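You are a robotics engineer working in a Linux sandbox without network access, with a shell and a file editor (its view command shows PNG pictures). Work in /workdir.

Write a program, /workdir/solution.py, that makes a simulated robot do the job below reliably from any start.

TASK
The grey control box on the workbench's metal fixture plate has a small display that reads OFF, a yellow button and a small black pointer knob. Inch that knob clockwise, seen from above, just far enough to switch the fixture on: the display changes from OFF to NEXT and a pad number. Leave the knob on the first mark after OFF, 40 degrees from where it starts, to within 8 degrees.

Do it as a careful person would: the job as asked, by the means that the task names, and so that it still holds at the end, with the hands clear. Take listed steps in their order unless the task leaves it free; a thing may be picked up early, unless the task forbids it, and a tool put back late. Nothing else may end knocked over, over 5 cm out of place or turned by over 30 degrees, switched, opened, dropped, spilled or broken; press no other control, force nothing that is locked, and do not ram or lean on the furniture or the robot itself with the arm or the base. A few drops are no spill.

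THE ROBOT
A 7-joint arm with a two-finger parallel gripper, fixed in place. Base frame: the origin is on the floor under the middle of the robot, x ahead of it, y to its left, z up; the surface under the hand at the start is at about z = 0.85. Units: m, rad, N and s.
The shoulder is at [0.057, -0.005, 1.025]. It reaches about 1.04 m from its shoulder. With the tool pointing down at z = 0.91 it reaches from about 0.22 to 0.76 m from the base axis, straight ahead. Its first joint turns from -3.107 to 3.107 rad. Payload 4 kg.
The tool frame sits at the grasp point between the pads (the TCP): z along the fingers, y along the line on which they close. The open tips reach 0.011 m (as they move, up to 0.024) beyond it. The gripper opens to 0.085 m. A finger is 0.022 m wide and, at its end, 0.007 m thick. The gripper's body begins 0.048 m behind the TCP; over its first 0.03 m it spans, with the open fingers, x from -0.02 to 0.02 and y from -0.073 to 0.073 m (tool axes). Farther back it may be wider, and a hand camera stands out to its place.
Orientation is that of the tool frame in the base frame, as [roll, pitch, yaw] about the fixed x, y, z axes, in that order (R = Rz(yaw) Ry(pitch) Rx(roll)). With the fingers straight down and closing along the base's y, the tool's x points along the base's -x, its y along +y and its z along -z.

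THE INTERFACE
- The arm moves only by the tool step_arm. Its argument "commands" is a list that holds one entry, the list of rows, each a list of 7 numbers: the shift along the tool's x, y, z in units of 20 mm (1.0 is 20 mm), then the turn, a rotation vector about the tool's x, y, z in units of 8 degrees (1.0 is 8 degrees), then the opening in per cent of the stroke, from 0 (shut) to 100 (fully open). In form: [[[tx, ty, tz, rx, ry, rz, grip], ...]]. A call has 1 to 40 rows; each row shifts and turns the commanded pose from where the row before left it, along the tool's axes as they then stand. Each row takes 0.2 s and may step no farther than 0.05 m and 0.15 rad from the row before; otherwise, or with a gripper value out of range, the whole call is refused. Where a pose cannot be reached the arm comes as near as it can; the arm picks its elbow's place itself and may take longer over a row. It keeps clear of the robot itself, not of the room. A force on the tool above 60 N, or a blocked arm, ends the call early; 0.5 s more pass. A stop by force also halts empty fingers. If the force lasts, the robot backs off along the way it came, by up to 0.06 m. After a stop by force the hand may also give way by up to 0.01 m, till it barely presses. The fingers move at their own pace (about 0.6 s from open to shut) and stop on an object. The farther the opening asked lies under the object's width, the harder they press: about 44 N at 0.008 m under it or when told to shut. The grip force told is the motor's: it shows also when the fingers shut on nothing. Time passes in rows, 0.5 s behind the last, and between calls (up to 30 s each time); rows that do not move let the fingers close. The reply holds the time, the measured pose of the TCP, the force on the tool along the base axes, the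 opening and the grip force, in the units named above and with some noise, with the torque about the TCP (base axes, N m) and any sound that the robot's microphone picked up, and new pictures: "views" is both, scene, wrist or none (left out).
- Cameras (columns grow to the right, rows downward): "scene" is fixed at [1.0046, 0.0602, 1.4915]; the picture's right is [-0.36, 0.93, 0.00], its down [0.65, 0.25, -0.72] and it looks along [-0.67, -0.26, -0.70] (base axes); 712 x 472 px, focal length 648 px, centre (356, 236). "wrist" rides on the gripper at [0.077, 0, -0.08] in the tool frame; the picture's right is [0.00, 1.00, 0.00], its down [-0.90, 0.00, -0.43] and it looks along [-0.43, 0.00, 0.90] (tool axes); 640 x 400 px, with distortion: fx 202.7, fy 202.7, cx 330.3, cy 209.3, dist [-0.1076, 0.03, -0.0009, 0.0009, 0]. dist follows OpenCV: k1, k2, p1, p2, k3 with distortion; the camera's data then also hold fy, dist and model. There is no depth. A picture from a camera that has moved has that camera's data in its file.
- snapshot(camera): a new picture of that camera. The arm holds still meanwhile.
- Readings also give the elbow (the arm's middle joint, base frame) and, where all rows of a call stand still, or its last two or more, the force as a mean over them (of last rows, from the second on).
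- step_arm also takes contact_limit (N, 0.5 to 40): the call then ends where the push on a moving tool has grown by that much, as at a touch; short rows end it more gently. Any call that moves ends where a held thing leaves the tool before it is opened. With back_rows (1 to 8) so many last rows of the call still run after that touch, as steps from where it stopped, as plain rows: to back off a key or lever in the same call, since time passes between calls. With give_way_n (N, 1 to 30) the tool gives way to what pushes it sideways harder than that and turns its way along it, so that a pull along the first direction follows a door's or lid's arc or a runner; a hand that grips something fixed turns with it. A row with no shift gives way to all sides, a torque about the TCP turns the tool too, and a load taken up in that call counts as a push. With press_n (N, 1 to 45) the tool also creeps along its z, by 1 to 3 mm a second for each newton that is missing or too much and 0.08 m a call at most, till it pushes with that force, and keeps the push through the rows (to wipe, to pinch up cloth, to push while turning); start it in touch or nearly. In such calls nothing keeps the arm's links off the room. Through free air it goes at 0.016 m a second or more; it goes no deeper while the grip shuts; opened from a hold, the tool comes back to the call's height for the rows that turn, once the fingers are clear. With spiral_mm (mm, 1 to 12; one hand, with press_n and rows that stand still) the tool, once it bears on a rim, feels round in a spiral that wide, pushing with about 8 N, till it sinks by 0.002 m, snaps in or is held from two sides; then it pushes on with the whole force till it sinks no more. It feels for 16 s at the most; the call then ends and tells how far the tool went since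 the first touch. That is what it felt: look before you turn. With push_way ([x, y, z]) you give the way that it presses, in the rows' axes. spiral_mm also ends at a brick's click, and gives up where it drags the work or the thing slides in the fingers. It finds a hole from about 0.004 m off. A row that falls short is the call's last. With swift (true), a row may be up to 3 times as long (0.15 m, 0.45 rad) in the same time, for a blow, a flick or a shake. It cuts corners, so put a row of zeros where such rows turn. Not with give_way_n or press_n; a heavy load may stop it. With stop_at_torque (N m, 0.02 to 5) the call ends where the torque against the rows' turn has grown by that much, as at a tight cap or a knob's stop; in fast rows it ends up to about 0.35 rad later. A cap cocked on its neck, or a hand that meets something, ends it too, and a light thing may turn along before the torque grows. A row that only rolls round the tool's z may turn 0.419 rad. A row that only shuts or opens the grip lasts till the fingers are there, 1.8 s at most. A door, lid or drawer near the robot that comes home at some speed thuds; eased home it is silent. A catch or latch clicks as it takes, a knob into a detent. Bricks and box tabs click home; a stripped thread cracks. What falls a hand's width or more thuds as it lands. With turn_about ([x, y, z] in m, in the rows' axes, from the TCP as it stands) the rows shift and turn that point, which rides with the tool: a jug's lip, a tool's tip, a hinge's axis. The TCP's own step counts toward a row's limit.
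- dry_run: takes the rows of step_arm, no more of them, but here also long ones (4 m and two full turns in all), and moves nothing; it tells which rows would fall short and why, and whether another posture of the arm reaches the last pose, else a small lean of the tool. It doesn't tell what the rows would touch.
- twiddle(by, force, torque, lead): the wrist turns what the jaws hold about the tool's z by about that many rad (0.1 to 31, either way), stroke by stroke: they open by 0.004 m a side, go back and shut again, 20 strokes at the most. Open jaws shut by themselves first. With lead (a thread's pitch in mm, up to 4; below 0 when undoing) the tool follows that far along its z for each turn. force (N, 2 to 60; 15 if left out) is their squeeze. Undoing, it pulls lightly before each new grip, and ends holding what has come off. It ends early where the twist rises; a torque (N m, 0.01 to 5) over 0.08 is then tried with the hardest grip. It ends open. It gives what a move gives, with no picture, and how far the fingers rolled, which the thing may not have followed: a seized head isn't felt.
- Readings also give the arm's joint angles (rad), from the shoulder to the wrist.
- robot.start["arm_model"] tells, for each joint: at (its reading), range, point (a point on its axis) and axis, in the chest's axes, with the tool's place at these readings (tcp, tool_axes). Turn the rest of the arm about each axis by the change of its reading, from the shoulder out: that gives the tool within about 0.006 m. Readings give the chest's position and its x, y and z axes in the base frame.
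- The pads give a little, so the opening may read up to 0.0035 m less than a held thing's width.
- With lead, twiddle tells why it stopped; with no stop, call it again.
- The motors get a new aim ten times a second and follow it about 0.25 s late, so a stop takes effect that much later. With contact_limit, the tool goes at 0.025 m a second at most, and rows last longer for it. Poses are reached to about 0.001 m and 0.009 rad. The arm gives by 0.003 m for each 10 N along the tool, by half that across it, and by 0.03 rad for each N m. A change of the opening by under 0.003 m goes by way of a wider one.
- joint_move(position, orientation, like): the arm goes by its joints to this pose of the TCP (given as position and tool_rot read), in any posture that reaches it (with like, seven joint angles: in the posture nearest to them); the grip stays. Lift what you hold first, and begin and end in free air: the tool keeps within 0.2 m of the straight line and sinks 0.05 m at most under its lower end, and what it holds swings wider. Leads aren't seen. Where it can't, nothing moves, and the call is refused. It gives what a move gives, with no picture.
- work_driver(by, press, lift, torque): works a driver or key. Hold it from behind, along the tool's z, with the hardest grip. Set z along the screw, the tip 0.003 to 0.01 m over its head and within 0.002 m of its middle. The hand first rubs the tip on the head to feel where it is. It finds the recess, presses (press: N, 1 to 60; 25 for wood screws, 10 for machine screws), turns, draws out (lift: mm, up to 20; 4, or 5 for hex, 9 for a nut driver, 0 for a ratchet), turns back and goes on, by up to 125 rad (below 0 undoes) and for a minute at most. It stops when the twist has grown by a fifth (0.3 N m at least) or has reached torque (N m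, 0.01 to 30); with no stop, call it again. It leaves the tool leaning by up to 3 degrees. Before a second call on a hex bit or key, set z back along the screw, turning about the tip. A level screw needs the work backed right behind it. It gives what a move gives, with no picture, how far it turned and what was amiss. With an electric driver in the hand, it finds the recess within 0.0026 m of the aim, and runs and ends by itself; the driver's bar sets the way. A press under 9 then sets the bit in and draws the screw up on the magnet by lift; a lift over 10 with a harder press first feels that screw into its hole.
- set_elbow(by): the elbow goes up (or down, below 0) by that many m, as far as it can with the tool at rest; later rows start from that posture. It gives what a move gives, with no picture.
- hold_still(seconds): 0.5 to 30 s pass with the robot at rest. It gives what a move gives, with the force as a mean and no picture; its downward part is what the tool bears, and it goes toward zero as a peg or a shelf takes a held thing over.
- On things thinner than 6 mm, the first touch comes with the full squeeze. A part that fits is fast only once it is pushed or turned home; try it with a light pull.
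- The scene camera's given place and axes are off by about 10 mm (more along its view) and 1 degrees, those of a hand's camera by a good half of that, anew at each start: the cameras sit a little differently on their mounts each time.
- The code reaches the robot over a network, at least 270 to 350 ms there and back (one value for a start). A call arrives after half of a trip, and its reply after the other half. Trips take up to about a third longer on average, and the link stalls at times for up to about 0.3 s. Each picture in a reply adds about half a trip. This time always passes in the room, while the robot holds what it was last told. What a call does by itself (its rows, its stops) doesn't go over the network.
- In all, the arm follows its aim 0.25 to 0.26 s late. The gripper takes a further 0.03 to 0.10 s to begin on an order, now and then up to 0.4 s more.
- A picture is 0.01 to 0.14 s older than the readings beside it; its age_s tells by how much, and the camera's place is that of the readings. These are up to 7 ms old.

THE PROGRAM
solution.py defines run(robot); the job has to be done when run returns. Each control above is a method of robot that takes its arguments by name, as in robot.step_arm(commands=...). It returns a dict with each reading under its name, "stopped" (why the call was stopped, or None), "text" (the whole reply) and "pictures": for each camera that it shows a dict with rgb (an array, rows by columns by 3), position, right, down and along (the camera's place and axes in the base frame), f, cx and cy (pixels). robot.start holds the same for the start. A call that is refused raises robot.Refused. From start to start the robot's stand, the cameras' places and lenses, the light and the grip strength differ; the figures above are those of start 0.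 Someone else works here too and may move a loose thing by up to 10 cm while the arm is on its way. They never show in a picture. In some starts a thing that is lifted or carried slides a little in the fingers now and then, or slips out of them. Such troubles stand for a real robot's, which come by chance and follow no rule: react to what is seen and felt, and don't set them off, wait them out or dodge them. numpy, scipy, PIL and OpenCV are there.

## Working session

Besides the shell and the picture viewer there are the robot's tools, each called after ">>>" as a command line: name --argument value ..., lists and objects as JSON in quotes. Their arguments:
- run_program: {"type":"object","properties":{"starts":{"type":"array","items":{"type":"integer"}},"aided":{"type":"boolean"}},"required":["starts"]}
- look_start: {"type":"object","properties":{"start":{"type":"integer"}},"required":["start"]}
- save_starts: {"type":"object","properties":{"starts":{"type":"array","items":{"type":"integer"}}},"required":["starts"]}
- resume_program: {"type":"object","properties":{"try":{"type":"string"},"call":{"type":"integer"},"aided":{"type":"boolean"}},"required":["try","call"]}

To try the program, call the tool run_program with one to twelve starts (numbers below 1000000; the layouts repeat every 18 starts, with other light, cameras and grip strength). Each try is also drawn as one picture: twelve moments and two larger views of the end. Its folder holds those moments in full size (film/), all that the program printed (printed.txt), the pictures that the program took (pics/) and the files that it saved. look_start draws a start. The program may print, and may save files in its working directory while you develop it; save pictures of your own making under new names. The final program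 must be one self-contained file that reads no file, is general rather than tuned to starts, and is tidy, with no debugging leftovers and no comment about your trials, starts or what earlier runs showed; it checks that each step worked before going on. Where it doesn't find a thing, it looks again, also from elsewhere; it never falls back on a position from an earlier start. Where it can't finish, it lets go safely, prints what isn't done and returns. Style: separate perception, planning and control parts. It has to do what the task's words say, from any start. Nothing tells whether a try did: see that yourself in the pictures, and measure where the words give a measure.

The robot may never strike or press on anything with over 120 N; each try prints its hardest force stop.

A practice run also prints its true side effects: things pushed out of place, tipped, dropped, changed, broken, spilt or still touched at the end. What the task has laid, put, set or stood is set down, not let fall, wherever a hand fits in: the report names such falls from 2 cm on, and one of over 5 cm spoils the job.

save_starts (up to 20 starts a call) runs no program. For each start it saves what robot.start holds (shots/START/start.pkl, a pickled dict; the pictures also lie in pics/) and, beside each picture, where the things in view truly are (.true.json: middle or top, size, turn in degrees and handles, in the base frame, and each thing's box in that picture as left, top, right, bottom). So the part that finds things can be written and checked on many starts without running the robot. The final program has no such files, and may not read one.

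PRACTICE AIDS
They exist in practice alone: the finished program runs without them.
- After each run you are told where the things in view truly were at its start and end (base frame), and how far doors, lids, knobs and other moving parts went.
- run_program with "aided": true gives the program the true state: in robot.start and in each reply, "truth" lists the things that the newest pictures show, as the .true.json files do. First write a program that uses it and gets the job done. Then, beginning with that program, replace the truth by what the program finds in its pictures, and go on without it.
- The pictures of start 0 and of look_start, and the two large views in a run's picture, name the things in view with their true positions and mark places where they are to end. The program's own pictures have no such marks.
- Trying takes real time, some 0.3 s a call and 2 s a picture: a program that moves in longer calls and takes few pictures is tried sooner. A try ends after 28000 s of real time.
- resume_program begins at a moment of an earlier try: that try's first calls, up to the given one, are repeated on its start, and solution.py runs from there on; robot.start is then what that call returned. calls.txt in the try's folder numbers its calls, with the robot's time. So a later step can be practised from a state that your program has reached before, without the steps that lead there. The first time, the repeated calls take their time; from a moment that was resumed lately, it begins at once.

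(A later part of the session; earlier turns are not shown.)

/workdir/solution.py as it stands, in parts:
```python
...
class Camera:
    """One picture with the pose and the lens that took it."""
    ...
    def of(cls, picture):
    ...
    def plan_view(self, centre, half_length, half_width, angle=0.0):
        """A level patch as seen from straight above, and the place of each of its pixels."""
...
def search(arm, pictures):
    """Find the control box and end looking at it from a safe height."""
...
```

>>> run_program --starts '[5000,5017,20482,31415,77777,123456,271828,400003,555551,690012,828282,999983]' --aided false

```text
start 5000: the program ran to its end; ended at 83 s after 31 calls; force stops 0; side effects: none; picture: runs/008_start5000/film.png
truly, at the start (base frame, m): path selector middle [0.655, -0.085, 0.919], turned to 0.0 degrees (shut 0.0, open 120.0); fixture key middle [0.587, 0.11, 0.941], turned -3.0 degrees; plain spare fixture key middle [0.571, 0.111, 0.909], turned to 0.0 degrees (shut 0.0, open 80.0); touch pad five middle [0.635, 0.01, 0.911], slid to -0.0 (shut 0.0, open 0.005); path clear button middle [0.64, -0.138, 0.916], slid to -0.0 (shut 0.0, open 0.004); touch pad three middle [0.685, 0.11, 0.961], slid to -0.0 (shut 0.0, open 0.005); touch pad six middle [0.755, -0.01, 0.991], slid to -0.0 (shut 0.0, open 0.005)
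truly, at the end (base frame, m): path selector middle [0.655, -0.085, 0.919], turned to 40.1 degrees (shut 0.0, open 120.0); path clear button middle [0.64, -0.138, 0.916], slid to -0.0 (shut 0.0, open 0.004); touch pad five middle [0.635, 0.01, 0.911], slid to -0.0 (shut 0.0, open 0.005); fixture key middle [0.587, 0.11, 0.941], turned -3.0 degrees; fixture key switch middle [0.601, 0.11, 0.941], turned to 90.0 degrees (shut 0.0, open 90.0); plain spare fixture key middle [0.571, 0.111, 0.909], turned to 0.0 degrees (shut 0.0, open 80.0); touch pad six middle [0.755, -0.01, 0.991], slid to -0.0 (shut 0.0, open 0.005); touch pad three middle [0.685, 0.11, 0.961], slid to -0.0 (shut 0.0, open 0.005); touch pad four middle [0.8, 0.07, 1.071], slid to -0.0 (shut 0.0, open 0.005); touch pad one middle [0.645, 0.21, 0.921], slid to -0.0 (shut 0.0, open 0.005); touch pad two middle [0.785, 0.2, 1.021], slid to -0.0 (shut 0.0, open 0.005); parts pallet middle [0.675, -0.35, 0.865], turned -90.0 degrees; dull sleeve middle [0.83, -0.27, 0.881], turned -90.0 degrees
truly, parts that move: path selector turns from 0 (shut) to 120 (open) degrees: 0 at the start, 0 to 40.1 on the way, 40.1 at the end; plain spare fixture key turns from 0 (shut) to 80 (open) degrees: 0 at the start, 0 to 0 on the way, 0 at the end; touch pad five slides from 0 (shut) to 5 (open) mm: -0 at the start, -0 to -0 on the way, -0 at the end; path clear button slides from 0 (shut) to 4 (open) mm: -0 at the start, -0 to -0 on the way, -0 at the end; touch pad three slides from 0 (shut) to 5 (open) mm: -0 at the start, -0 to -0 on the way, -0 at the end; touch pad six slides from 0 (shut) to 5 (open) mm: -0 at the start, -0 to -0 on the way, -0 at the end; touch pad four slides from 0 (shut) to 5 (open) mm: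 -0 at the start, -0 to -0 on the way, -0 at the end; touch pad one slides from 0 (shut) to 5 (open) mm: -0 at the start, -0 to -0 on the way, -0 at the end
Knob at [ 0.6553 -0.0849  0.9119], pointing at 60.0 degrees.
Knob turned by 39.7 degrees; the display reads NEXT.
Done: the fixture is on and the hand is clear.

start 5017: the program ran to its end; ended at 68 s after 31 calls; force stops 0; side effects: none; picture: runs/008_start5017/film.png
truly, at the start (base frame, m): path selector middle [0.655, -0.135, 0.919], turned to 0.0 degrees (shut 0.0, open 120.0); fixture key middle [0.587, 0.06, 0.941], turned -3.0 degrees; fixture key ring middle [0.571, 0.06, 0.93], turned to 88.7 degrees (shut 0.0, open 360.0); touch pad five middle [0.635, -0.04, 0.911], slid to -0.0 (shut 0.0, open 0.005); fixture key switch middle [0.601, 0.06, 0.941], turned to 90.0 degrees (shut 0.0, open 90.0); path clear button middle [0.64, -0.188, 0.916], slid to -0.0 (shut 0.0, open 0.004); plain spare fixture key middle [0.571, 0.061, 0.909], turned to 0.0 degrees (shut 0.0, open 80.0); touch pad three middle [0.685, 0.06, 0.961], slid to -0.0 (shut 0.0, open 0.005); touch pad six middle [0.755, -0.06, 0.991], slid to -0.0 (shut 0.0, open 0.005); touch pad four middle [0.8, 0.02, 1.071], slid to -0.0 (shut 0.0, open 0.005); touch pad one middle [0.645, 0.16, 0.921], slid to -0.0 (shut 0.0, open 0.005); touch pad two middle [0.785, 0.15, 1.021], slid to -0.0 (shut 0.0, open 0.005); left bench drawer middle [0.513, 0.067, 0.703], slid to 0.0 (shut 0.0, open 0.4); parts pallet middle [0.675, -0.4, 0.865], turned -90.0 degrees
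truly, at the end (base frame, m): path selector middle [0.655, -0.135, 0.919], turned to 39.3 degrees (shut 0.0, open 120.0); touch pad five middle [0.635, -0.04, 0.911], slid to -0.0 (shut 0.0, open 0.005); fixture key middle [0.587, 0.06, 0.941], turned -3.0 degrees; path clear button middle [0.64, -0.188, 0.916], slid to -0.0 (shut 0.0, open 0.004); fixture key ring middle [0.571, 0.06, 0.93], turned to 88.7 degrees (shut 0.0, open 360.0); fixture key switch middle [0.601, 0.06, 0.941], turned to 90.0 degrees (shut 0.0, open 90.0); plain spare fixture key middle [0.571, 0.061, 0.909], turned to 0.0 degrees (shut 0.0, open 80.0); touch pad six middle [0.755, -0.06, 0.991], slid to -0.0 (shut 0.0, open 0.005); touch pad three middle [0.685, 0.06, 0.961], slid to -0.0 (shut 0.0, open 0.005); touch pad four middle [0.8, 0.02, 1.071], slid to -0.0 (shut 0.0, open 0.005); touch pad one middle [0.645, 0.16, 0.921], slid to -0.0 (shut 0.0, open 0.005); touch pad two middle [0.785, 0.15, 1.021], slid to -0.0 (shut 0.0, open 0.005); parts pallet middle [0.675, -0.4, 0.865], turned -90.0 degrees; left bench drawer middle [0.513, 0.067, 0.703], slid to 0.0 (shut 0.0, open 0.4); dull sleeve middle [0.83, -0.32, 0.881], turned -90.0 degrees
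truly, parts that move: path selector turns from 0 (shut) to 120 (open) degrees: 0 at the start, 0 to 39.3 on the way, 39.3 at the end; fixture key ring turns from 0 (shut) to 360 (open) degrees: 88.7 at the start, 88.7 to 88.7 on the way, 88.7 at the end; touch pad five slides from 0 (shut) to 5 (open) mm: -0 at the start, -0 to -0 on the way, -0 at the end; fixture key switch turns from 0 (shut) to 90 (open) degrees: 90 at the start, 90 to 90 on the way, 90 at the end; path clear button slides from 0 (shut) to 4 (open) mm: -0 at the start, -0 to -0 on the way, -0 at the end; plain spare fixture key turns from 0 (shut) to 80 (open) degrees: 0 at the start, 0 to 0 on the way, 0 at the end; touch pad three slides from 0 (shut) to 5 (open) mm: -0 at the start, -0 to -0 on the way, -0 at the end; touch pad six slides from 0 (shut) to 5 (open) mm: -0 at the start, -0 to -0 on the way, -0 at the end
Knob at [ 0.6546 -0.1342  0.9117], pointing at 60.6 degrees.
Knob turned by 38.8 degrees; the display reads NEXT.
Done: the fixture is on and the hand is clear.

start 20482: the program ran to its end; ended at 80 s after 31 calls; force stops 0; side effects: none; picture: runs/008_start20482/film.png
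truly, at the start (base frame, m): path selector middle [0.655, -0.085, 0.919], turned to 0.0 degrees (shut 0.0, open 120.0); fixture key middle [0.587, 0.11, 0.941], turned -3.0 degrees; fixture key switch middle [0.601, 0.11, 0.941], turned to 90.0 degrees (shut 0.0, open 90.0); plain spare fixture key middle [0.571, 0.111, 0.909], turned to 0.0 degrees (shut 0.0, open 80.0); touch pad five middle [0.635, 0.01, 0.911], slid to -0.0 (shut 0.0, open 0.005); touch pad three middle [0.685, 0.11, 0.961], slid to -0.0 (shut 0.0, open 0.005); touch pad one middle [0.645, 0.21, 0.921], slid to -0.0 (shut 0.0, open 0.005); path clear button middle [0.64, -0.138, 0.916], slid to -0.0 (shut 0.0, open 0.004); touch pad six middle [0.755, -0.01, 0.991], slid to -0.0 (shut 0.0, open 0.005); touch pad four middle [0.8, 0.07, 1.071], slid to -0.0 (shut 0.0, open 0.005)
truly, at the end (base frame, m): path selector middle [0.655, -0.085, 0.919], turned to 38.6 degrees (shut 0.0, open 120.0); path clear button middle [0.64, -0.138, 0.916], slid to -0.0 (shut 0.0, open 0.004); touch pad five middle [0.635, 0.01, 0.911], slid to -0.0 (shut 0.0, open 0.005); fixture key middle [0.587, 0.11, 0.941], turned -3.0 degrees; fixture key switch middle [0.601, 0.11, 0.941], turned to 90.0 degrees (shut 0.0, open 90.0); plain spare fixture key middle [0.571, 0.111, 0.909], turned to 0.0 degrees (shut 0.0, open 80.0); touch pad six middle [0.755, -0.01, 0.991], slid to -0.0 (shut 0.0, open 0.005); touch pad three middle [0.685, 0.11, 0.961], slid to -0.0 (shut 0.0, open 0.005); touch pad four middle [0.8, 0.07, 1.071], slid to -0.0 (shut 0.0, open 0.005); touch pad one middle [0.645, 0.21, 0.921], slid to -0.0 (shut 0.0, open 0.005); touch pad two middle [0.785, 0.2, 1.021], slid to -0.0 (shut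 0.0, open 0.005); parts pallet middle [0.675, -0.35, 0.865], turned -90.0 degrees; dull sleeve middle [0.83, -0.27, 0.881], turned -90.0 degrees
truly, parts that move: path selector turns from 0 (shut) to 120 (open) degrees: 0 at the start, 0 to 38.6 on the way, 38.6 at the end; fixture key switch turns from 0 (shut) to 90 (open) degrees: 90 at the start, 90 to 90 on the way, 90 at the end; plain spare fixture key turns from 0 (shut) to 80 (open) degrees: 0 at the start, 0 to 0 on the way, 0 at the end; touch pad five slides from 0 (shut) to 5 (open) mm: -0 at the start, -0 to -0 on the way, -0 at the end; touch pad three slides from 0 (shut) to 5 (open) mm: -0 at the start, -0 to -0 on the way, -0 at the end; touch pad one slides from 0 (shut) to 5 (open) mm: -0 at the start, -0 to -0 on the way, -0 at the end; path clear button slides from 0 (shut) to 4 (open) mm: -0 at the start, -0 to -0 on the way, -0 at the end; touch pad six slides from 0 (shut) to 5 (open) mm: -0 at the start, -0 to -0 on the way, -0 at the end
Knob at [ 0.6544 -0.085   0.9115], pointing at 61.2 degrees.
Knob turned by 38.9 degrees; the display reads NEXT.
Done: the fixture is on and the hand is clear.

start 31415: the program ran to its end; ended at 79 s after 31 calls; force stops 0; side effects: none; picture: runs/008_start31415/film.png
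truly, at the start (base frame, m): path selector middle [0.655, -0.085, 0.919], turned to 0.0 degrees (shut 0.0, open 120.0); fixture key middle [0.587, 0.11, 0.941], turned -3.0 degrees; plain spare fixture key middle [0.571, 0.111, 0.909], turned to 0.0 degrees (shut 0.0, open 80.0); touch pad three middle [0.685, 0.11, 0.961], slid to -0.0 (shut 0.0, open 0.005); touch pad five middle [0.635, 0.01, 0.911], slid to -0.0 (shut 0.0, open 0.005); touch pad one middle [0.645, 0.21, 0.921], slid to -0.0 (shut 0.0, open 0.005); teach pointer middle [0.65, 0.347, 0.926], turned -90.0 degrees; touch pad six middle [0.755, -0.01, 0.991], slid to -0.0 (shut 0.0, open 0.005)
truly, at the end (base frame, m): path selector middle [0.655, -0.085, 0.919], turned to 39.4 degrees (shut 0.0, open 120.0); path clear button middle [0.64, -0.138, 0.916], slid to -0.0 (shut 0.0, open 0.004); touch pad five middle [0.635, 0.01, 0.911], slid to -0.0 (shut 0.0, open 0.005); fixture key middle [0.587, 0.11, 0.941], turned -3.0 degrees; plain spare fixture key middle [0.571, 0.111, 0.909], turned to 0.0 degrees (shut 0.0, open 80.0); touch pad six middle [0.755, -0.01, 0.991], slid to -0.0 (shut 0.0, open 0.005); touch pad three middle [0.685, 0.11, 0.961], slid to -0.0 (shut 0.0, open 0.005); touch pad one middle [0.645, 0.21, 0.921], slid to -0.0 (shut 0.0, open 0.005); touch pad two middle [0.785, 0.2, 1.021], slid to -0.0 (shut 0.0, open 0.005); parts pallet middle [0.675, -0.35, 0.865], turned -90.0 degrees; dull sleeve middle [0.83, -0.27, 0.881], turned -90.0 degrees
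truly, parts that move: path selector turns from 0 (shut) to 120 (open) degrees: 0 at the start, 0 to 39.4 on the way, 39.4 at the end; plain spare fixture key turns from 0 (shut) to 80 (open) degrees: 0 at the start, 0 to 0 on the way, 0 at the end; touch pad three slides from 0 (shut) to 5 (open) mm: -0 at the start, -0 to -0 on the way, -0 at the end; touch pad five slides from 0 (shut) to 5 (open) mm: -0 at the start, -0 to -0 on the way, -0 at the end; touch pad one slides from 0 (shut) to 5 (open) mm: -0 at the start, -0 to -0 on the way, -0 at the end; touch pad six slides from 0 (shut) to 5 (open) mm: -0 at the start, -0 to -0 on the way, -0 at the end; path clear button slides from 0 (shut) to 4 (open) mm: -0 at the start, -0 to -0 on the way, -0 at the end; touch pad two slides from 0 (shut) to 5 (open) mm: -0 at the start, -0 to -0 on the way, -0 at the end
Knob at [ 0.6549 -0.0855  0.9117], pointing at 60.5 degrees.
Knob turned by 39.7 degrees; the display reads NEXT.
Done: the fixture is on and the hand is clear.

start 77777: the program ran to its end; ended at 84 s after 31 calls; force stops 0; side effects: none; picture: runs/008_start77777/film.png
truly, at the start (base frame, m): path selector middle [0.655, -0.085, 0.919], turned to 0.0 degrees (shut 0.0, open 120.0); fixture key middle [0.587, 0.11, 0.941], turned -3.0 degrees; fixture key switch middle [0.601, 0.11, 0.941], turned to 90.0 degrees (shut 0.0, open 90.0); plain spare fixture key middle [0.571, 0.111, 0.909], turned to 0.0 degrees (shut 0.0, open 80.0); touch pad one middle [0.645, 0.21, 0.921], slid to -0.0 (shut 0.0, open 0.005); touch pad three middle [0.685, 0.11, 0.961], slid to -0.0 (shut 0.0, open 0.005); touch pad five middle [0.635, 0.01, 0.911], slid to -0.0 (shut 0.0, open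 0.005); teach pointer middle [0.65, 0.347, 0.926], turned -90.0 degrees
truly, at the end (base frame, m): path selector middle [0.655, -0.085, 0.919], turned to 39.4 degrees (shut 0.0, open 120.0); touch pad five middle [0.635, 0.01, 0.911], slid to -0.0 (shut 0.0, open 0.005); path clear button middle [0.64, -0.138, 0.916], slid to -0.0 (shut 0.0, open 0.004); fixture key middle [0.587, 0.11, 0.941], turned -3.0 degrees; fixture key switch middle [0.601, 0.11, 0.941], turned to 90.0 degrees (shut 0.0, open 90.0); plain spare fixture key middle [0.571, 0.111, 0.909], turned to 0.0 degrees (shut 0.0, open 80.0); touch pad six middle [0.755, -0.01, 0.991], slid to -0.0 (shut 0.0, open 0.005); touch pad three middle [0.685, 0.11, 0.961], slid to -0.0 (shut 0.0, open 0.005); touch pad four middle [0.8, 0.07, 1.071], slid to -0.0 (shut 0.0, open 0.005); touch pad two middle [0.785, 0.2, 1.021], slid to -0.0 (shut 0.0, open 0.005); parts pallet middle [0.675, -0.35, 0.865], turned -90.0 degrees; dull sleeve middle [0.83, -0.27, 0.881], turned -90.0 degrees
truly, parts that move: path selector turns from 0 (shut) to 120 (open) degrees: 0 at the start, 0 to 39.4 on the way, 39.4 at the end; fixture key switch turns from 0 (shut) to 90 (open) degrees: 90 at the start, 90 to 90 on the way, 90 at the end; plain spare fixture key turns from 0 (shut) to 80 (open) degrees: 0 at the start, 0 to 0 on the way, 0 at the end; touch pad one slides from 0 (shut) to 5 (open) mm: -0 at the start, -0 to -0 on the way, -0 at the end; touch pad three slides from 0 (shut) to 5 (open) mm: -0 at the start, -0 to -0 on the way, -0 at the end; touch pad five slides from 0 (shut) to 5 (open) mm: -0 at the start, -0 to -0 on the way, -0 at the end; path clear button slides from 0 (shut) to 4 (open) mm: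 -0 at the start, -0 to -0 on the way, -0 at the end; touch pad six slides from 0 (shut) to 5 (open) mm: -0 at the start, -0 to -0 on the way, -0 at the end
Knob at [ 0.6543 -0.0851  0.9122], pointing at 60.6 degrees.
Knob turned by 39.2 degrees; the display reads NEXT.
Done: the fixture is on and the hand is clear.

start 123456: the program ran to its end; ended at 84 s after 32 calls; force stops 0; side effects: none; picture: runs/008_start123456/film.png
truly, at the start (base frame, m): path selector middle [0.705, -0.085, 0.919], turned to 0.0 degrees (shut 0.0, open 120.0); fixture key middle [0.637, 0.11, 0.941], turned -3.0 degrees; plain spare fixture key middle [0.621, 0.111, 0.909], turned to 0.0 degrees (shut 0.0, open 80.0); fixture key switch middle [0.651, 0.11, 0.941], turned to 90.0 degrees (shut 0.0, open 90.0); touch pad one middle [0.695, 0.21, 0.921], slid to -0.0 (shut 0.0, open 0.005); teach pointer middle [0.7, 0.347, 0.926], turned -90.0 degrees; touch pad three middle [0.735, 0.11, 0.961], slid to -0.0 (shut 0.0, open 0.005); pointer stand middle [0.7, 0.35, 0.88], turned -90.0 degrees
truly, at the end (base frame, m): path selector middle [0.705, -0.085, 0.919], turned to 39.0 degrees (shut 0.0, open 120.0); path clear button middle [0.69, -0.138, 0.916], slid to -0.0 (shut 0.0, open 0.004); touch pad five middle [0.685, 0.01, 0.911], slid to -0.0 (shut 0.0, open 0.005); fixture key middle [0.637, 0.11, 0.941], turned -3.0 degrees; fixture key switch middle [0.651, 0.11, 0.941], turned to 90.0 degrees (shut 0.0, open 90.0); plain spare fixture key middle [0.621, 0.111, 0.909], turned to 0.0 degrees (shut 0.0, open 80.0); touch pad six middle [0.805, -0.01, 0.991], slid to -0.0 (shut 0.0, open 0.005); touch pad three middle [0.735, 0.11,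 0.961], slid to -0.0 (shut 0.0, open 0.005); touch pad four middle [0.85, 0.07, 1.071], slid to -0.0 (shut 0.0, open 0.005); touch pad two middle [0.835, 0.2, 1.021], slid to -0.0 (shut 0.0, open 0.005); parts pallet middle [0.725, -0.35, 0.865], turned -90.0 degrees; dull sleeve middle [0.88, -0.27, 0.881], turned -90.0 degrees
truly, parts that move: path selector turns from 0 (shut) to 120 (open) degrees: 0 at the start, 0 to 39.1 on the way, 39 at the end; plain spare fixture key turns from 0 (shut) to 80 (open) degrees: 0 at the start, 0 to 0 on the way, 0 at the end; fixture key switch turns from 0 (shut) to 90 (open) degrees: 90 at the start, 90 to 90 on the way, 90 at the end; touch pad one slides from 0 (shut) to 5 (open) mm: -0 at the start, -0 to -0 on the way, -0 at the end; touch pad three slides from 0 (shut) to 5 (open) mm: -0 at the start, -0 to -0 on the way, -0 at the end; touch pad five slides from 0 (shut) to 5 (open) mm: -0 at the start, -0 to -0 on the way, -0 at the end; path clear button slides from 0 (shut) to 4 (open) mm: -0 at the start, -0 to -0 on the way, -0 at the end; touch pad six slides from 0 (shut) to 5 (open) mm: -0 at the start, -0 to -0 on the way, -0 at the end
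Knob at [ 0.7047 -0.0847  0.9106], pointing at 60.9 degrees.
Knob turned by 38.5 degrees; the display reads NEXT.
Done: the fixture is on and the hand is clear.

start 271828: the program ran to its end; ended at 81 s after 31 calls; force stops 0; side effects: none; picture: runs/008_start271828/film.png
truly, at the start (base frame, m): path selector middle [0.655, -0.135, 0.919], turned to 0.0 degrees (shut 0.0, open 120.0); fixture key middle [0.587, 0.06, 0.941], turned -3.0 degrees; plain spare fixture key middle [0.571, 0.061, 0.909], turned to 0.0 degrees (shut 0.0, open 80.0); touch pad five middle [0.635, -0.04, 0.911], slid to -0.0 (shut 0.0, open 0.005); touch pad three middle [0.685, 0.06, 0.961], slid to -0.0 (shut 0.0, open 0.005); touch pad one middle [0.645, 0.16, 0.921], slid to -0.0 (shut 0.0, open 0.005); path clear button middle [0.64, -0.188, 0.916], slid to -0.0 (shut 0.0, open 0.004); touch pad six middle [0.755, -0.06, 0.991], slid to -0.0 (shut 0.0, open 0.005); touch pad four middle [0.8, 0.02, 1.071], slid to -0.0 (shut 0.0, open 0.005)
truly, at the end (base frame, m): path selector middle [0.655, -0.135, 0.919], turned to 39.6 degrees (shut 0.0, open 120.0); touch pad five middle [0.635, -0.04, 0.911], slid to -0.0 (shut 0.0, open 0.005); fixture key middle [0.587, 0.06, 0.941], turned -3.0 degrees; path clear button middle [0.64, -0.188, 0.916], slid to -0.0 (shut 0.0, open 0.004); fixture key switch middle [0.601, 0.06, 0.941], turned to 90.0 degrees (shut 0.0, open 90.0); plain spare fixture key middle [0.571, 0.061, 0.909], turned to 0.0 degrees (shut 0.0, open 80.0); touch pad six middle [0.755, -0.06, 0.991], slid to -0.0 (shut 0.0, open 0.005); touch pad three middle [0.685, 0.06, 0.961], slid to -0.0 (shut 0.0, open 0.005); touch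 pad four middle [0.8, 0.02, 1.071], slid to -0.0 (shut 0.0, open 0.005); touch pad one middle [0.645, 0.16, 0.921], slid to -0.0 (shut 0.0, open 0.005); touch pad two middle [0.785, 0.15, 1.021], slid to -0.0 (shut 0.0, open 0.005); parts pallet middle [0.675, -0.4, 0.865], turned -90.0 degrees; dull sleeve middle [0.83, -0.32, 0.881], turned -90.0 degrees
truly, parts that move: path selector turns from 0 (shut) to 120 (open) degrees: 0 at the start, 0 to 39.6 on the way, 39.6 at the end; plain spare fixture key turns from 0 (shut) to 80 (open) degrees: 0 at the start, 0 to 0 on the way, 0 at the end; touch pad five slides from 0 (shut) to 5 (open) mm: -0 at the start, -0 to -0 on the way, -0 at the end; touch pad three slides from 0 (shut) to 5 (open) mm: -0 at the start, -0 to -0 on the way, -0 at the end; touch pad one slides from 0 (shut) to 5 (open) mm: -0 at the start, -0 to -0 on the way, -0 at the end; path clear button slides from 0 (shut) to 4 (open) mm: -0 at the start, -0 to -0 on the way, -0 at the end; touch pad six slides from 0 (shut) to 5 (open) mm: -0 at the start, -0 to -0 on the way, -0 at the end; touch pad four slides from 0 (shut) to 5 (open) mm: -0 at the start, -0 to -0 on the way, -0 at the end
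Knob at [ 0.6547 -0.1355  0.9114], pointing at 60.5 degrees.
Knob turned by 39.4 degrees; the display reads NEXT.
Done: the fixture is on and the hand is clear.

start 400003: the program ran to its end; ended at 82 s after 31 calls; force stops 0; side effects: none; picture: runs/008_start400003/film.png
truly, at the start (base frame, m): path selector middle [0.655, -0.135, 0.919], turned to 0.0 degrees (shut 0.0, open 120.0); fixture key middle [0.587, 0.06, 0.941], turned -3.0 degrees; fixture key ring middle [0.571, 0.06, 0.93], turned to 88.7 degrees (shut 0.0, open 360.0); plain spare fixture key middle [0.571, 0.061, 0.909], turned to 0.0 degrees (shut 0.0, open 80.0); touch pad five middle [0.635, -0.04, 0.911], slid to -0.0 (shut 0.0, open 0.005); touch pad three middle [0.685, 0.06, 0.961], slid to -0.0 (shut 0.0, open 0.005); touch pad one middle [0.645, 0.16, 0.921], slid to -0.0 (shut 0.0, open 0.005); path clear button middle [0.64, -0.188, 0.916], slid to -0.0 (shut 0.0, open 0.004); touch pad six middle [0.755, -0.06, 0.991], slid to -0.0 (shut 0.0, open 0.005); touch pad four middle [0.8, 0.02, 1.071], slid to -0.0 (shut 0.0, open 0.005)
truly, at the end (base frame, m): path selector middle [0.655, -0.135, 0.919], turned to 39.0 degrees (shut 0.0, open 120.0); touch pad five middle [0.635, -0.04, 0.911], slid to -0.0 (shut 0.0, open 0.005); fixture key middle [0.587, 0.06, 0.941], turned -3.0 degrees; path clear button middle [0.64, -0.188, 0.916], slid to -0.0 (shut 0.0, open 0.004); fixture key ring middle [0.571, 0.06, 0.93], turned to 88.7 degrees (shut 0.0, open 360.0); fixture key switch middle [0.601, 0.06, 0.941], turned to 90.0 degrees (shut 0.0, open 90.0); plain spare fixture key middle [0.571, 0.061, 0.909], turned to 0.0 degrees (shut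 0.0, open 80.0); touch pad six middle [0.755, -0.06, 0.991], slid to -0.0 (shut 0.0, open 0.005); touch pad three middle [0.685, 0.06, 0.961], slid to -0.0 (shut 0.0, open 0.005); touch pad four middle [0.8, 0.02, 1.071], slid to -0.0 (shut 0.0, open 0.005); touch pad one middle [0.645, 0.16, 0.921], slid to -0.0 (shut 0.0, open 0.005); touch pad two middle [0.785, 0.15, 1.021], slid to -0.0 (shut 0.0, open 0.005); parts pallet middle [0.675, -0.4, 0.865], turned -90.0 degrees
truly, parts that move: path selector turns from 0 (shut) to 120 (open) degrees: 0 at the start, 0 to 39 on the way, 39 at the end; fixture key ring turns from 0 (shut) to 360 (open) degrees: 88.7 at the start, 88.7 to 88.7 on the way, 88.7 at the end; plain spare fixture key turns from 0 (shut) to 80 (open) degrees: 0 at the start, 0 to 0 on the way, 0 at the end; touch pad five slides from 0 (shut) to 5 (open) mm: -0 at the start, -0 to -0 on the way, -0 at the end; touch pad three slides from 0 (shut) to 5 (open) mm: -0 at the start, -0 to -0 on the way, -0 at the end; touch pad one slides from 0 (shut) to 5 (open) mm: -0 at the start, -0 to -0 on the way, -0 at the end; path clear button slides from 0 (shut) to 4 (open) mm: -0 at the start, -0 to -0 on the way, -0 at the end; touch pad six slides from 0 (shut) to 5 (open) mm: -0 at the start, -0 to -0 on the way, -0 at the end
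Knob at [ 0.655  -0.1354  0.9111], pointing at 60.8 degrees.
Knob turned by 39.1 degrees; the display reads NEXT.
Done: the fixture is on and the hand is clear.

start 555551: the program ran to its end; ended at 68 s after 31 calls; force stops 0; side effects: none; picture: runs/008_start555551/film.png
truly, at the start (base frame, m): path selector middle [0.655, -0.085, 0.919], turned to 0.0 degrees (shut 0.0, open 120.0)
truly, at the end (base frame, m): path selector middle [0.655, -0.085, 0.919], turned to 38.9 degrees (shut 0.0, open 120.0); path clear button middle [0.64, -0.138, 0.916], slid to -0.0 (shut 0.0, open 0.004); touch pad five middle [0.635, 0.01, 0.911], slid to -0.0 (shut 0.0, open 0.005); fixture key middle [0.587, 0.11, 0.941], turned -3.0 degrees; plain spare fixture key middle [0.571, 0.111, 0.909], turned to 0.0 degrees (shut 0.0, open 80.0); touch pad six middle [0.755, -0.01, 0.991], slid to -0.0 (shut 0.0, open 0.005); touch pad three middle [0.685, 0.11, 0.961], slid to -0.0 (shut 0.0, open 0.005); touch pad four middle [0.8, 0.07, 1.071], slid to -0.0 (shut 0.0, open 0.005); touch pad one middle [0.645, 0.21, 0.921], slid to -0.0 (shut 0.0, open 0.005); touch pad two middle [0.785, 0.2, 1.021], slid to -0.0 (shut 0.0, open 0.005); parts pallet middle [0.675, -0.35, 0.865], turned -90.0 degrees; dull sleeve middle [0.83, -0.27, 0.881], turned -90.0 degrees
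truly, parts that move: path selector turns from 0 (shut) to 120 (open) degrees: 0 at the start, 0 to 38.9 on the way, 38.9 at the end; plain spare fixture key turns from 0 (shut) to 80 (open) degrees: 0 at the start, 0 to 0 on the way, 0 at the end; touch pad five slides from 0 (shut) to 5 (open) mm: -0 at the start, -0 to -0 on the way, -0 at the end; path clear button slides from 0 (shut) to 4 (open) mm: -0 at the start, -0 to -0 on the way, -0 at the end; touch pad three slides from 0 (shut) to 5 (open) mm: -0 at the start, -0 to -0 on the way, -0 at the end; touch pad six slides from 0 (shut) to 5 (open) mm: -0 at the start, -0 to -0 on the way, -0 at the end; touch pad one slides from 0 (shut) to 5 (open) mm: -0 at the start, -0 to -0 on the way, -0 at the end; left bench drawer slides from 0 (shut) to 400 (open) mm: 0 at the start, 0 to 0 on the way, 0 at the end
Knob at [ 0.6547 -0.0853  0.9117], pointing at 60.9 degrees.
Knob turned by 38.5 degrees; the display reads NEXT.
Done: the fixture is on and the hand is clear.

start 690012: the program ran to its end; ended at 83 s after 31 calls; force stops 0; side effects: none; picture: runs/008_start690012/film.png
truly, at the start (base frame, m): path selector middle [0.705, -0.085, 0.919], turned to 0.0 degrees (shut 0.0, open 120.0); fixture key middle [0.637, 0.11, 0.941], turned -3.0 degrees; fixture key switch middle [0.651, 0.11, 0.941], turned to 90.0 degrees (shut 0.0, open 90.0); plain spare fixture key middle [0.621, 0.111, 0.909], turned to 0.0 degrees (shut 0.0, open 80.0); touch pad five middle [0.685, 0.01, 0.911], slid to -0.0 (shut 0.0, open 0.005); path clear button middle [0.69, -0.138, 0.916], slid to -0.0 (shut 0.0, open 0.004); touch pad three middle [0.735, 0.11, 0.961], slid to -0.0 (shut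 0.0, open 0.005); touch pad six middle [0.805, -0.01, 0.991], slid to -0.0 (shut 0.0, open 0.005); touch pad one middle [0.695, 0.21, 0.921], slid to -0.0 (shut 0.0, open 0.005); touch pad four middle [0.85, 0.07, 1.071], slid to -0.0 (shut 0.0, open 0.005)
truly, at the end (base frame, m): path selector middle [0.705, -0.085, 0.919], turned to 39.4 degrees (shut 0.0, open 120.0); path clear button middle [0.69, -0.138, 0.916], slid to -0.0 (shut 0.0, open 0.004); touch pad five middle [0.685, 0.01, 0.911], slid to -0.0 (shut 0.0, open 0.005); fixture key middle [0.637, 0.11, 0.941], turned -3.0 degrees; fixture key switch middle [0.651, 0.11, 0.941], turned to 90.0 degrees (shut 0.0, open 90.0); plain spare fixture key middle [0.621, 0.111, 0.909], turned to 0.0 degrees (shut 0.0, open 80.0); touch pad six middle [0.805, -0.01, 0.991], slid to -0.0 (shut 0.0, open 0.005); touch pad three middle [0.735, 0.11, 0.961], slid to -0.0 (shut 0.0, open 0.005); touch pad four middle [0.85, 0.07, 1.071], slid to -0.0 (shut 0.0, open 0.005); touch pad one middle [0.695, 0.21, 0.921], slid to -0.0 (shut 0.0, open 0.005); touch pad two middle [0.835, 0.2, 1.021], slid to -0.0 (shut 0.0, open 0.005); parts pallet middle [0.725, -0.35, 0.865], turned -90.0 degrees; dull sleeve middle [0.88, -0.27, 0.881], turned -90.0 degrees
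truly, parts that move: path selector turns from 0 (shut) to 120 (open) degrees: 0 at the start, 0 to 39.4 on the way, 39.4 at the end; fixture key switch turns from 0 (shut) to 90 (open) degrees: 90 at the start, 90 to 90 on the way, 90 at the end; plain spare fixture key turns from 0 (shut) to 80 (open) degrees: 0 at the start, 0 to 0 on the way, 0 at the end; touch pad five slides from 0 (shut) to 5 (open) mm: -0 at the start, -0 to -0 on the way, -0 at the end; path clear button slides from 0 (shut) to 4 (open) mm: -0 at the start, -0 to -0 on the way, -0 at the end; touch pad three slides from 0 (shut) to 5 (open) mm: -0 at the start, -0 to -0 on the way, -0 at the end; touch pad six slides from 0 (shut) to 5 (open) mm: -0 at the start, -0 to -0 on the way, -0 at the end; touch pad one slides from 0 (shut) to 5 (open) mm: -0 at the start, -0 to -0 on the way, -0 at the end
Knob at [ 0.705  -0.0854  0.9124], pointing at 60.5 degrees.
Knob turned by 39.8 degrees; the display reads NEXT.
Done: the fixture is on and the hand is clear.

start 828282: the program ran to its end; ended at 69 s after 31 calls; force stops 0; side effects: none; picture: runs/008_start828282/film.png
truly, at the start (base frame, m): path selector middle [0.705, -0.085, 0.919], turned to 0.0 degrees (shut 0.0, open 120.0)
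truly, at the end (base frame, m): path selector middle [0.705, -0.085, 0.919], turned to 39.8 degrees (shut 0.0, open 120.0); touch pad five middle [0.685, 0.01, 0.911], slid to -0.0 (shut 0.0, open 0.005); path clear button middle [0.69, -0.138, 0.916], slid to -0.0 (shut 0.0, open 0.004); fixture key middle [0.637, 0.11, 0.941], turned -3.0 degrees; fixture key switch middle [0.651, 0.11, 0.941], turned to 90.0 degrees (shut 0.0, open 90.0); plain spare fixture key middle [0.621, 0.111, 0.909], turned to 0.0 degrees (shut 0.0, open 80.0); touch pad six middle [0.805, -0.01, 0.991], slid to -0.0 (shut 0.0, open 0.005); touch pad three middle [0.735, 0.11, 0.961], slid to -0.0 (shut 0.0, open 0.005); touch pad four middle [0.85, 0.07, 1.071], slid to -0.0 (shut 0.0, open 0.005); touch pad one middle [0.695, 0.21, 0.921], slid to -0.0 (shut 0.0, open 0.005); touch pad two middle [0.835, 0.2, 1.021], slid to -0.0 (shut 0.0, open 0.005); parts pallet middle [0.725, -0.35, 0.865], turned -90.0 degrees; dull sleeve middle [0.88, -0.27, 0.881], turned -90.0 degrees
truly, parts that move: path selector turns from 0 (shut) to 120 (open) degrees: 0 at the start, 0 to 39.8 on the way, 39.8 at the end; fixture key switch turns from 0 (shut) to 90 (open) degrees: 90 at the start, 90 to 90 on the way, 90 at the end; plain spare fixture key turns from 0 (shut) to 80 (open) degrees: 0 at the start, 0 to 0 on the way, 0 at the end; touch pad five slides from 0 (shut) to 5 (open) mm: -0 at the start, -0 to -0 on the way, -0 at the end; path clear button slides from 0 (shut) to 4 (open) mm: -0 at the start, -0 to -0 on the way, -0 at the end; touch pad three slides from 0 (shut) to 5 (open) mm: -0 at the start, -0 to -0 on the way, -0 at the end; touch pad six slides from 0 (shut) to 5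 (open) mm: -0 at the start, -0 to -0 on the way, -0 at the end; touch pad one slides from 0 (shut) to 5 (open) mm: -0 at the start, -0 to -0 on the way, -0 at the end
Knob at [ 0.7048 -0.0847  0.9118], pointing at 60.1 degrees.
Knob turned by 39.6 degrees; the display reads NEXT.
Done: the fixture is on and the hand is clear.

start 999983: the program ran to its end; ended at 82 s after 31 calls; force stops 0; side effects: none; picture: runs/008_start999983/film.png
truly, at the start (base frame, m): path selector middle [0.655, -0.085, 0.919], turned to 0.0 degrees (shut 0.0, open 120.0); fixture key middle [0.587, 0.11, 0.941], turned -3.0 degrees; fixture key switch middle [0.601, 0.11, 0.941], turned to 90.0 degrees (shut 0.0, open 90.0); plain spare fixture key middle [0.571, 0.111, 0.909], turned to 0.0 degrees (shut 0.0, open 80.0); touch pad five middle [0.635, 0.01, 0.911], slid to -0.0 (shut 0.0, open 0.005); touch pad three middle [0.685, 0.11, 0.961], slid to -0.0 (shut 0.0, open 0.005); path clear button middle [0.64, -0.138, 0.916], slid to -0.0 (shut 0.0, open 0.004); touch pad six middle [0.755, -0.01, 0.991], slid to -0.0 (shut 0.0, open 0.005)
truly, at the end (base frame, m): path selector middle [0.655, -0.085, 0.919], turned to 39.1 degrees (shut 0.0, open 120.0); path clear button middle [0.64, -0.138, 0.916], slid to -0.0 (shut 0.0, open 0.004); touch pad five middle [0.635, 0.01, 0.911], slid to -0.0 (shut 0.0, open 0.005); fixture key middle [0.587, 0.11, 0.941], turned -3.0 degrees; fixture key switch middle [0.601, 0.11, 0.941], turned to 90.0 degrees (shut 0.0, open 90.0); touch pad six middle [0.755, -0.01, 0.991], slid to -0.0 (shut 0.0, open 0.005); plain spare fixture key middle [0.571, 0.111, 0.909], turned to 0.0 degrees (shut 0.0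, open 80.0); touch pad three middle [0.685, 0.11, 0.961], slid to -0.0 (shut 0.0, open 0.005); touch pad four middle [0.8, 0.07, 1.071], slid to -0.0 (shut 0.0, open 0.005); touch pad one middle [0.645, 0.21, 0.921], slid to -0.0 (shut 0.0, open 0.005); touch pad two middle [0.785, 0.2, 1.021], slid to -0.0 (shut 0.0, open 0.005); parts pallet middle [0.675, -0.35, 0.865], turned -90.0 degrees; dull sleeve middle [0.83, -0.27, 0.881], turned -90.0 degrees
truly, parts that move: path selector turns from 0 (shut) to 120 (open) degrees: 0 at the start, 0 to 39.1 on the way, 39.1 at the end; fixture key switch turns from 0 (shut) to 90 (open) degrees: 90 at the start, 90 to 90 on the way, 90 at the end; plain spare fixture key turns from 0 (shut) to 80 (open) degrees: 0 at the start, 0 to 0 on the way, 0 at the end; touch pad five slides from 0 (shut) to 5 (open) mm: -0 at the start, -0 to -0 on the way, -0 at the end; touch pad three slides from 0 (shut) to 5 (open) mm: -0 at the start, -0 to -0 on the way, -0 at the end; path clear button slides from 0 (shut) to 4 (open) mm: -0 at the start, -0 to -0 on the way, -0 at the end; touch pad six slides from 0 (shut) to 5 (open) mm: -0 at the start, -0 to -0 on the way, -0 at the end; touch pad two slides from 0 (shut) to 5 (open) mm: -0 at the start, -0 to -0 on the way, -0 at the end
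Knob at [ 0.6546 -0.0852  0.9108], pointing at 60.7 degrees.
Knob turned by 38.5 degrees; the display reads NEXT.
Done: the fixture is on and the hand is clear.
```

```bash
cd /workdir; cat > dev/sheet.py <<'E'
import glob, json, re, sys, numpy as np, cv2
from PIL import Image
sys.path.insert(0,'/workdir')
import solution as S
tiles=[]
for d in sorted(glob.glob('runs/007_start*')+glob.glob('runs/008_start*')):
    p=sorted(glob.glob(d+'/pics/*_wrist.png'))[-2]
    j=json.load(open(p[:-4]+'.json'))
    j=j.get('camera',j)
    j['rgb']=np.array(Image.open(p).convert('RGB'))
    cam=S.Camera.of(j)
    foot=np.array([float(x) for x in re.search(r'\[(.*?)\]',open(d+'/printed.txt').read()).group(1).split()])
    rgb,_=cam.plan_view(foot+np.array([0.03,-0.02,0]),0.065,0.065,-np.pi/2)
    t=np.clip(rgb*220/np.percentile(rgb,97),0,255).astype(np.uint8).copy()
    cv2.putText(t,d.split('start')[1],(4,16),cv2.FONT_HERSHEY_SIMPLEX,0.55,(255,0,0),2)
    tiles.append(t[:260,:260])
Image.fromarray(np.vstack([np.hstack(tiles[i:i+6]) for i in range(0,24,6)])).save('dev/end_sheet.png')
E
python dev/sheet.py; cmp solution.py runs/008_start999983/solution.py && cmp solution.py runs/007_start100/solution.py && echo same; grep -nE "truth|open\(|pickle|imwrite|\.save" solution.py; python -m pyflakes solution.py 2>&1 | head
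```

```text
same
python3.13: No module named pyflakes
```

View /workdir/dev/end_sheet.png

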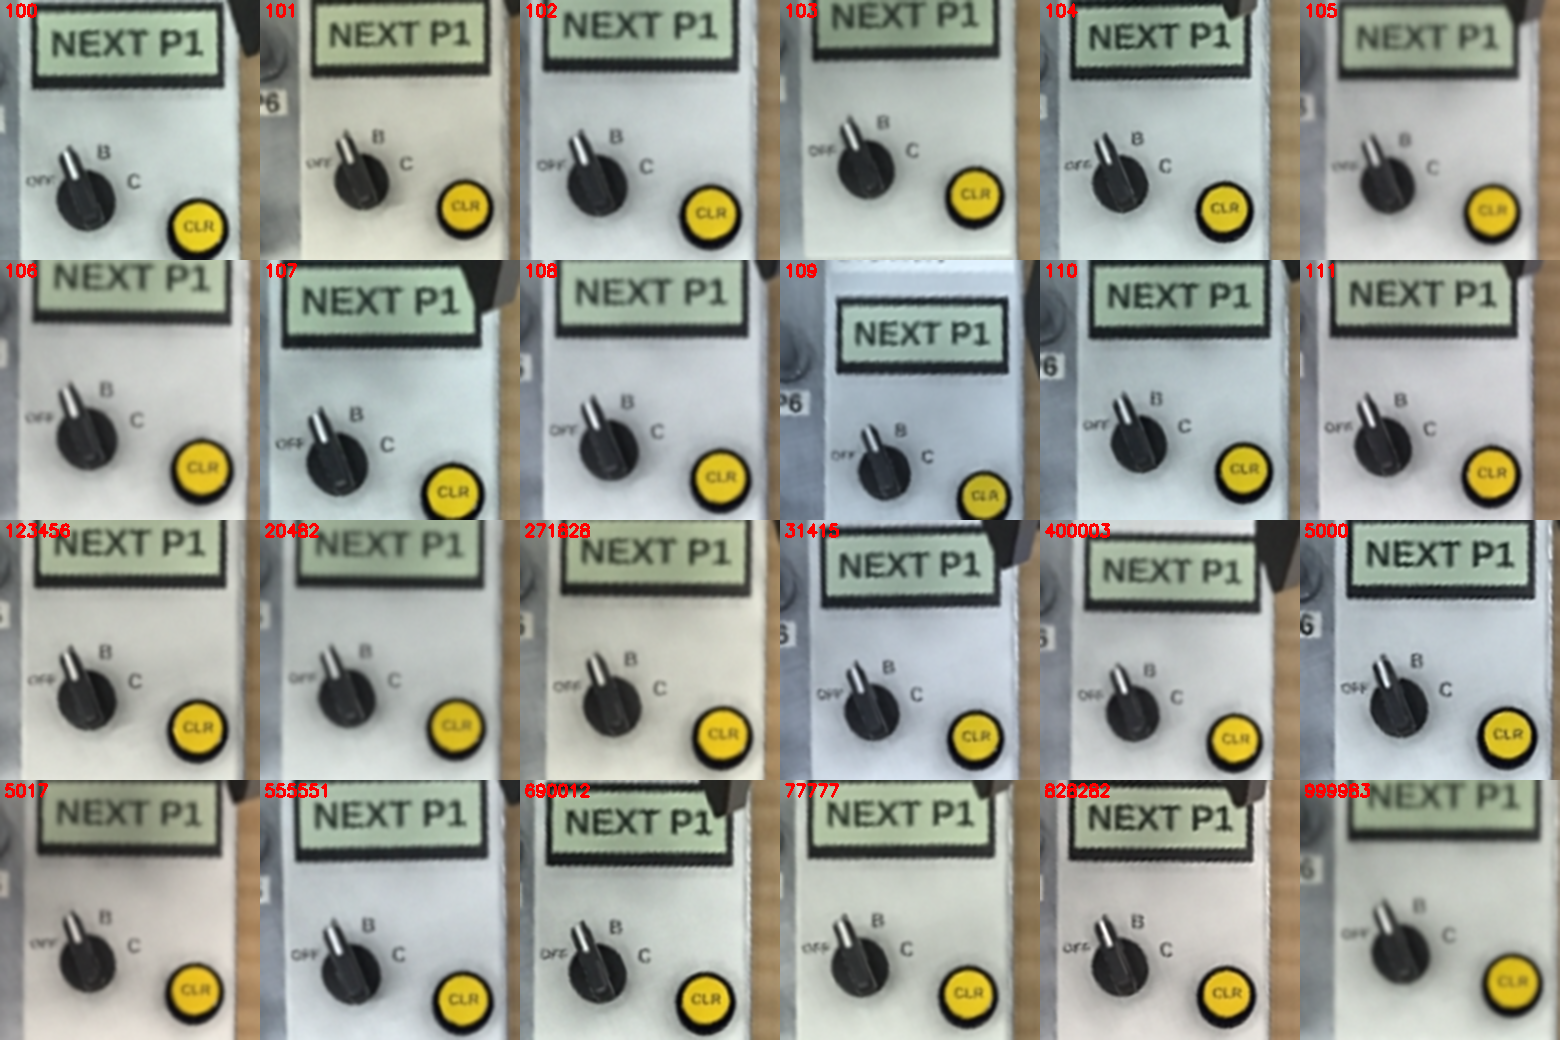

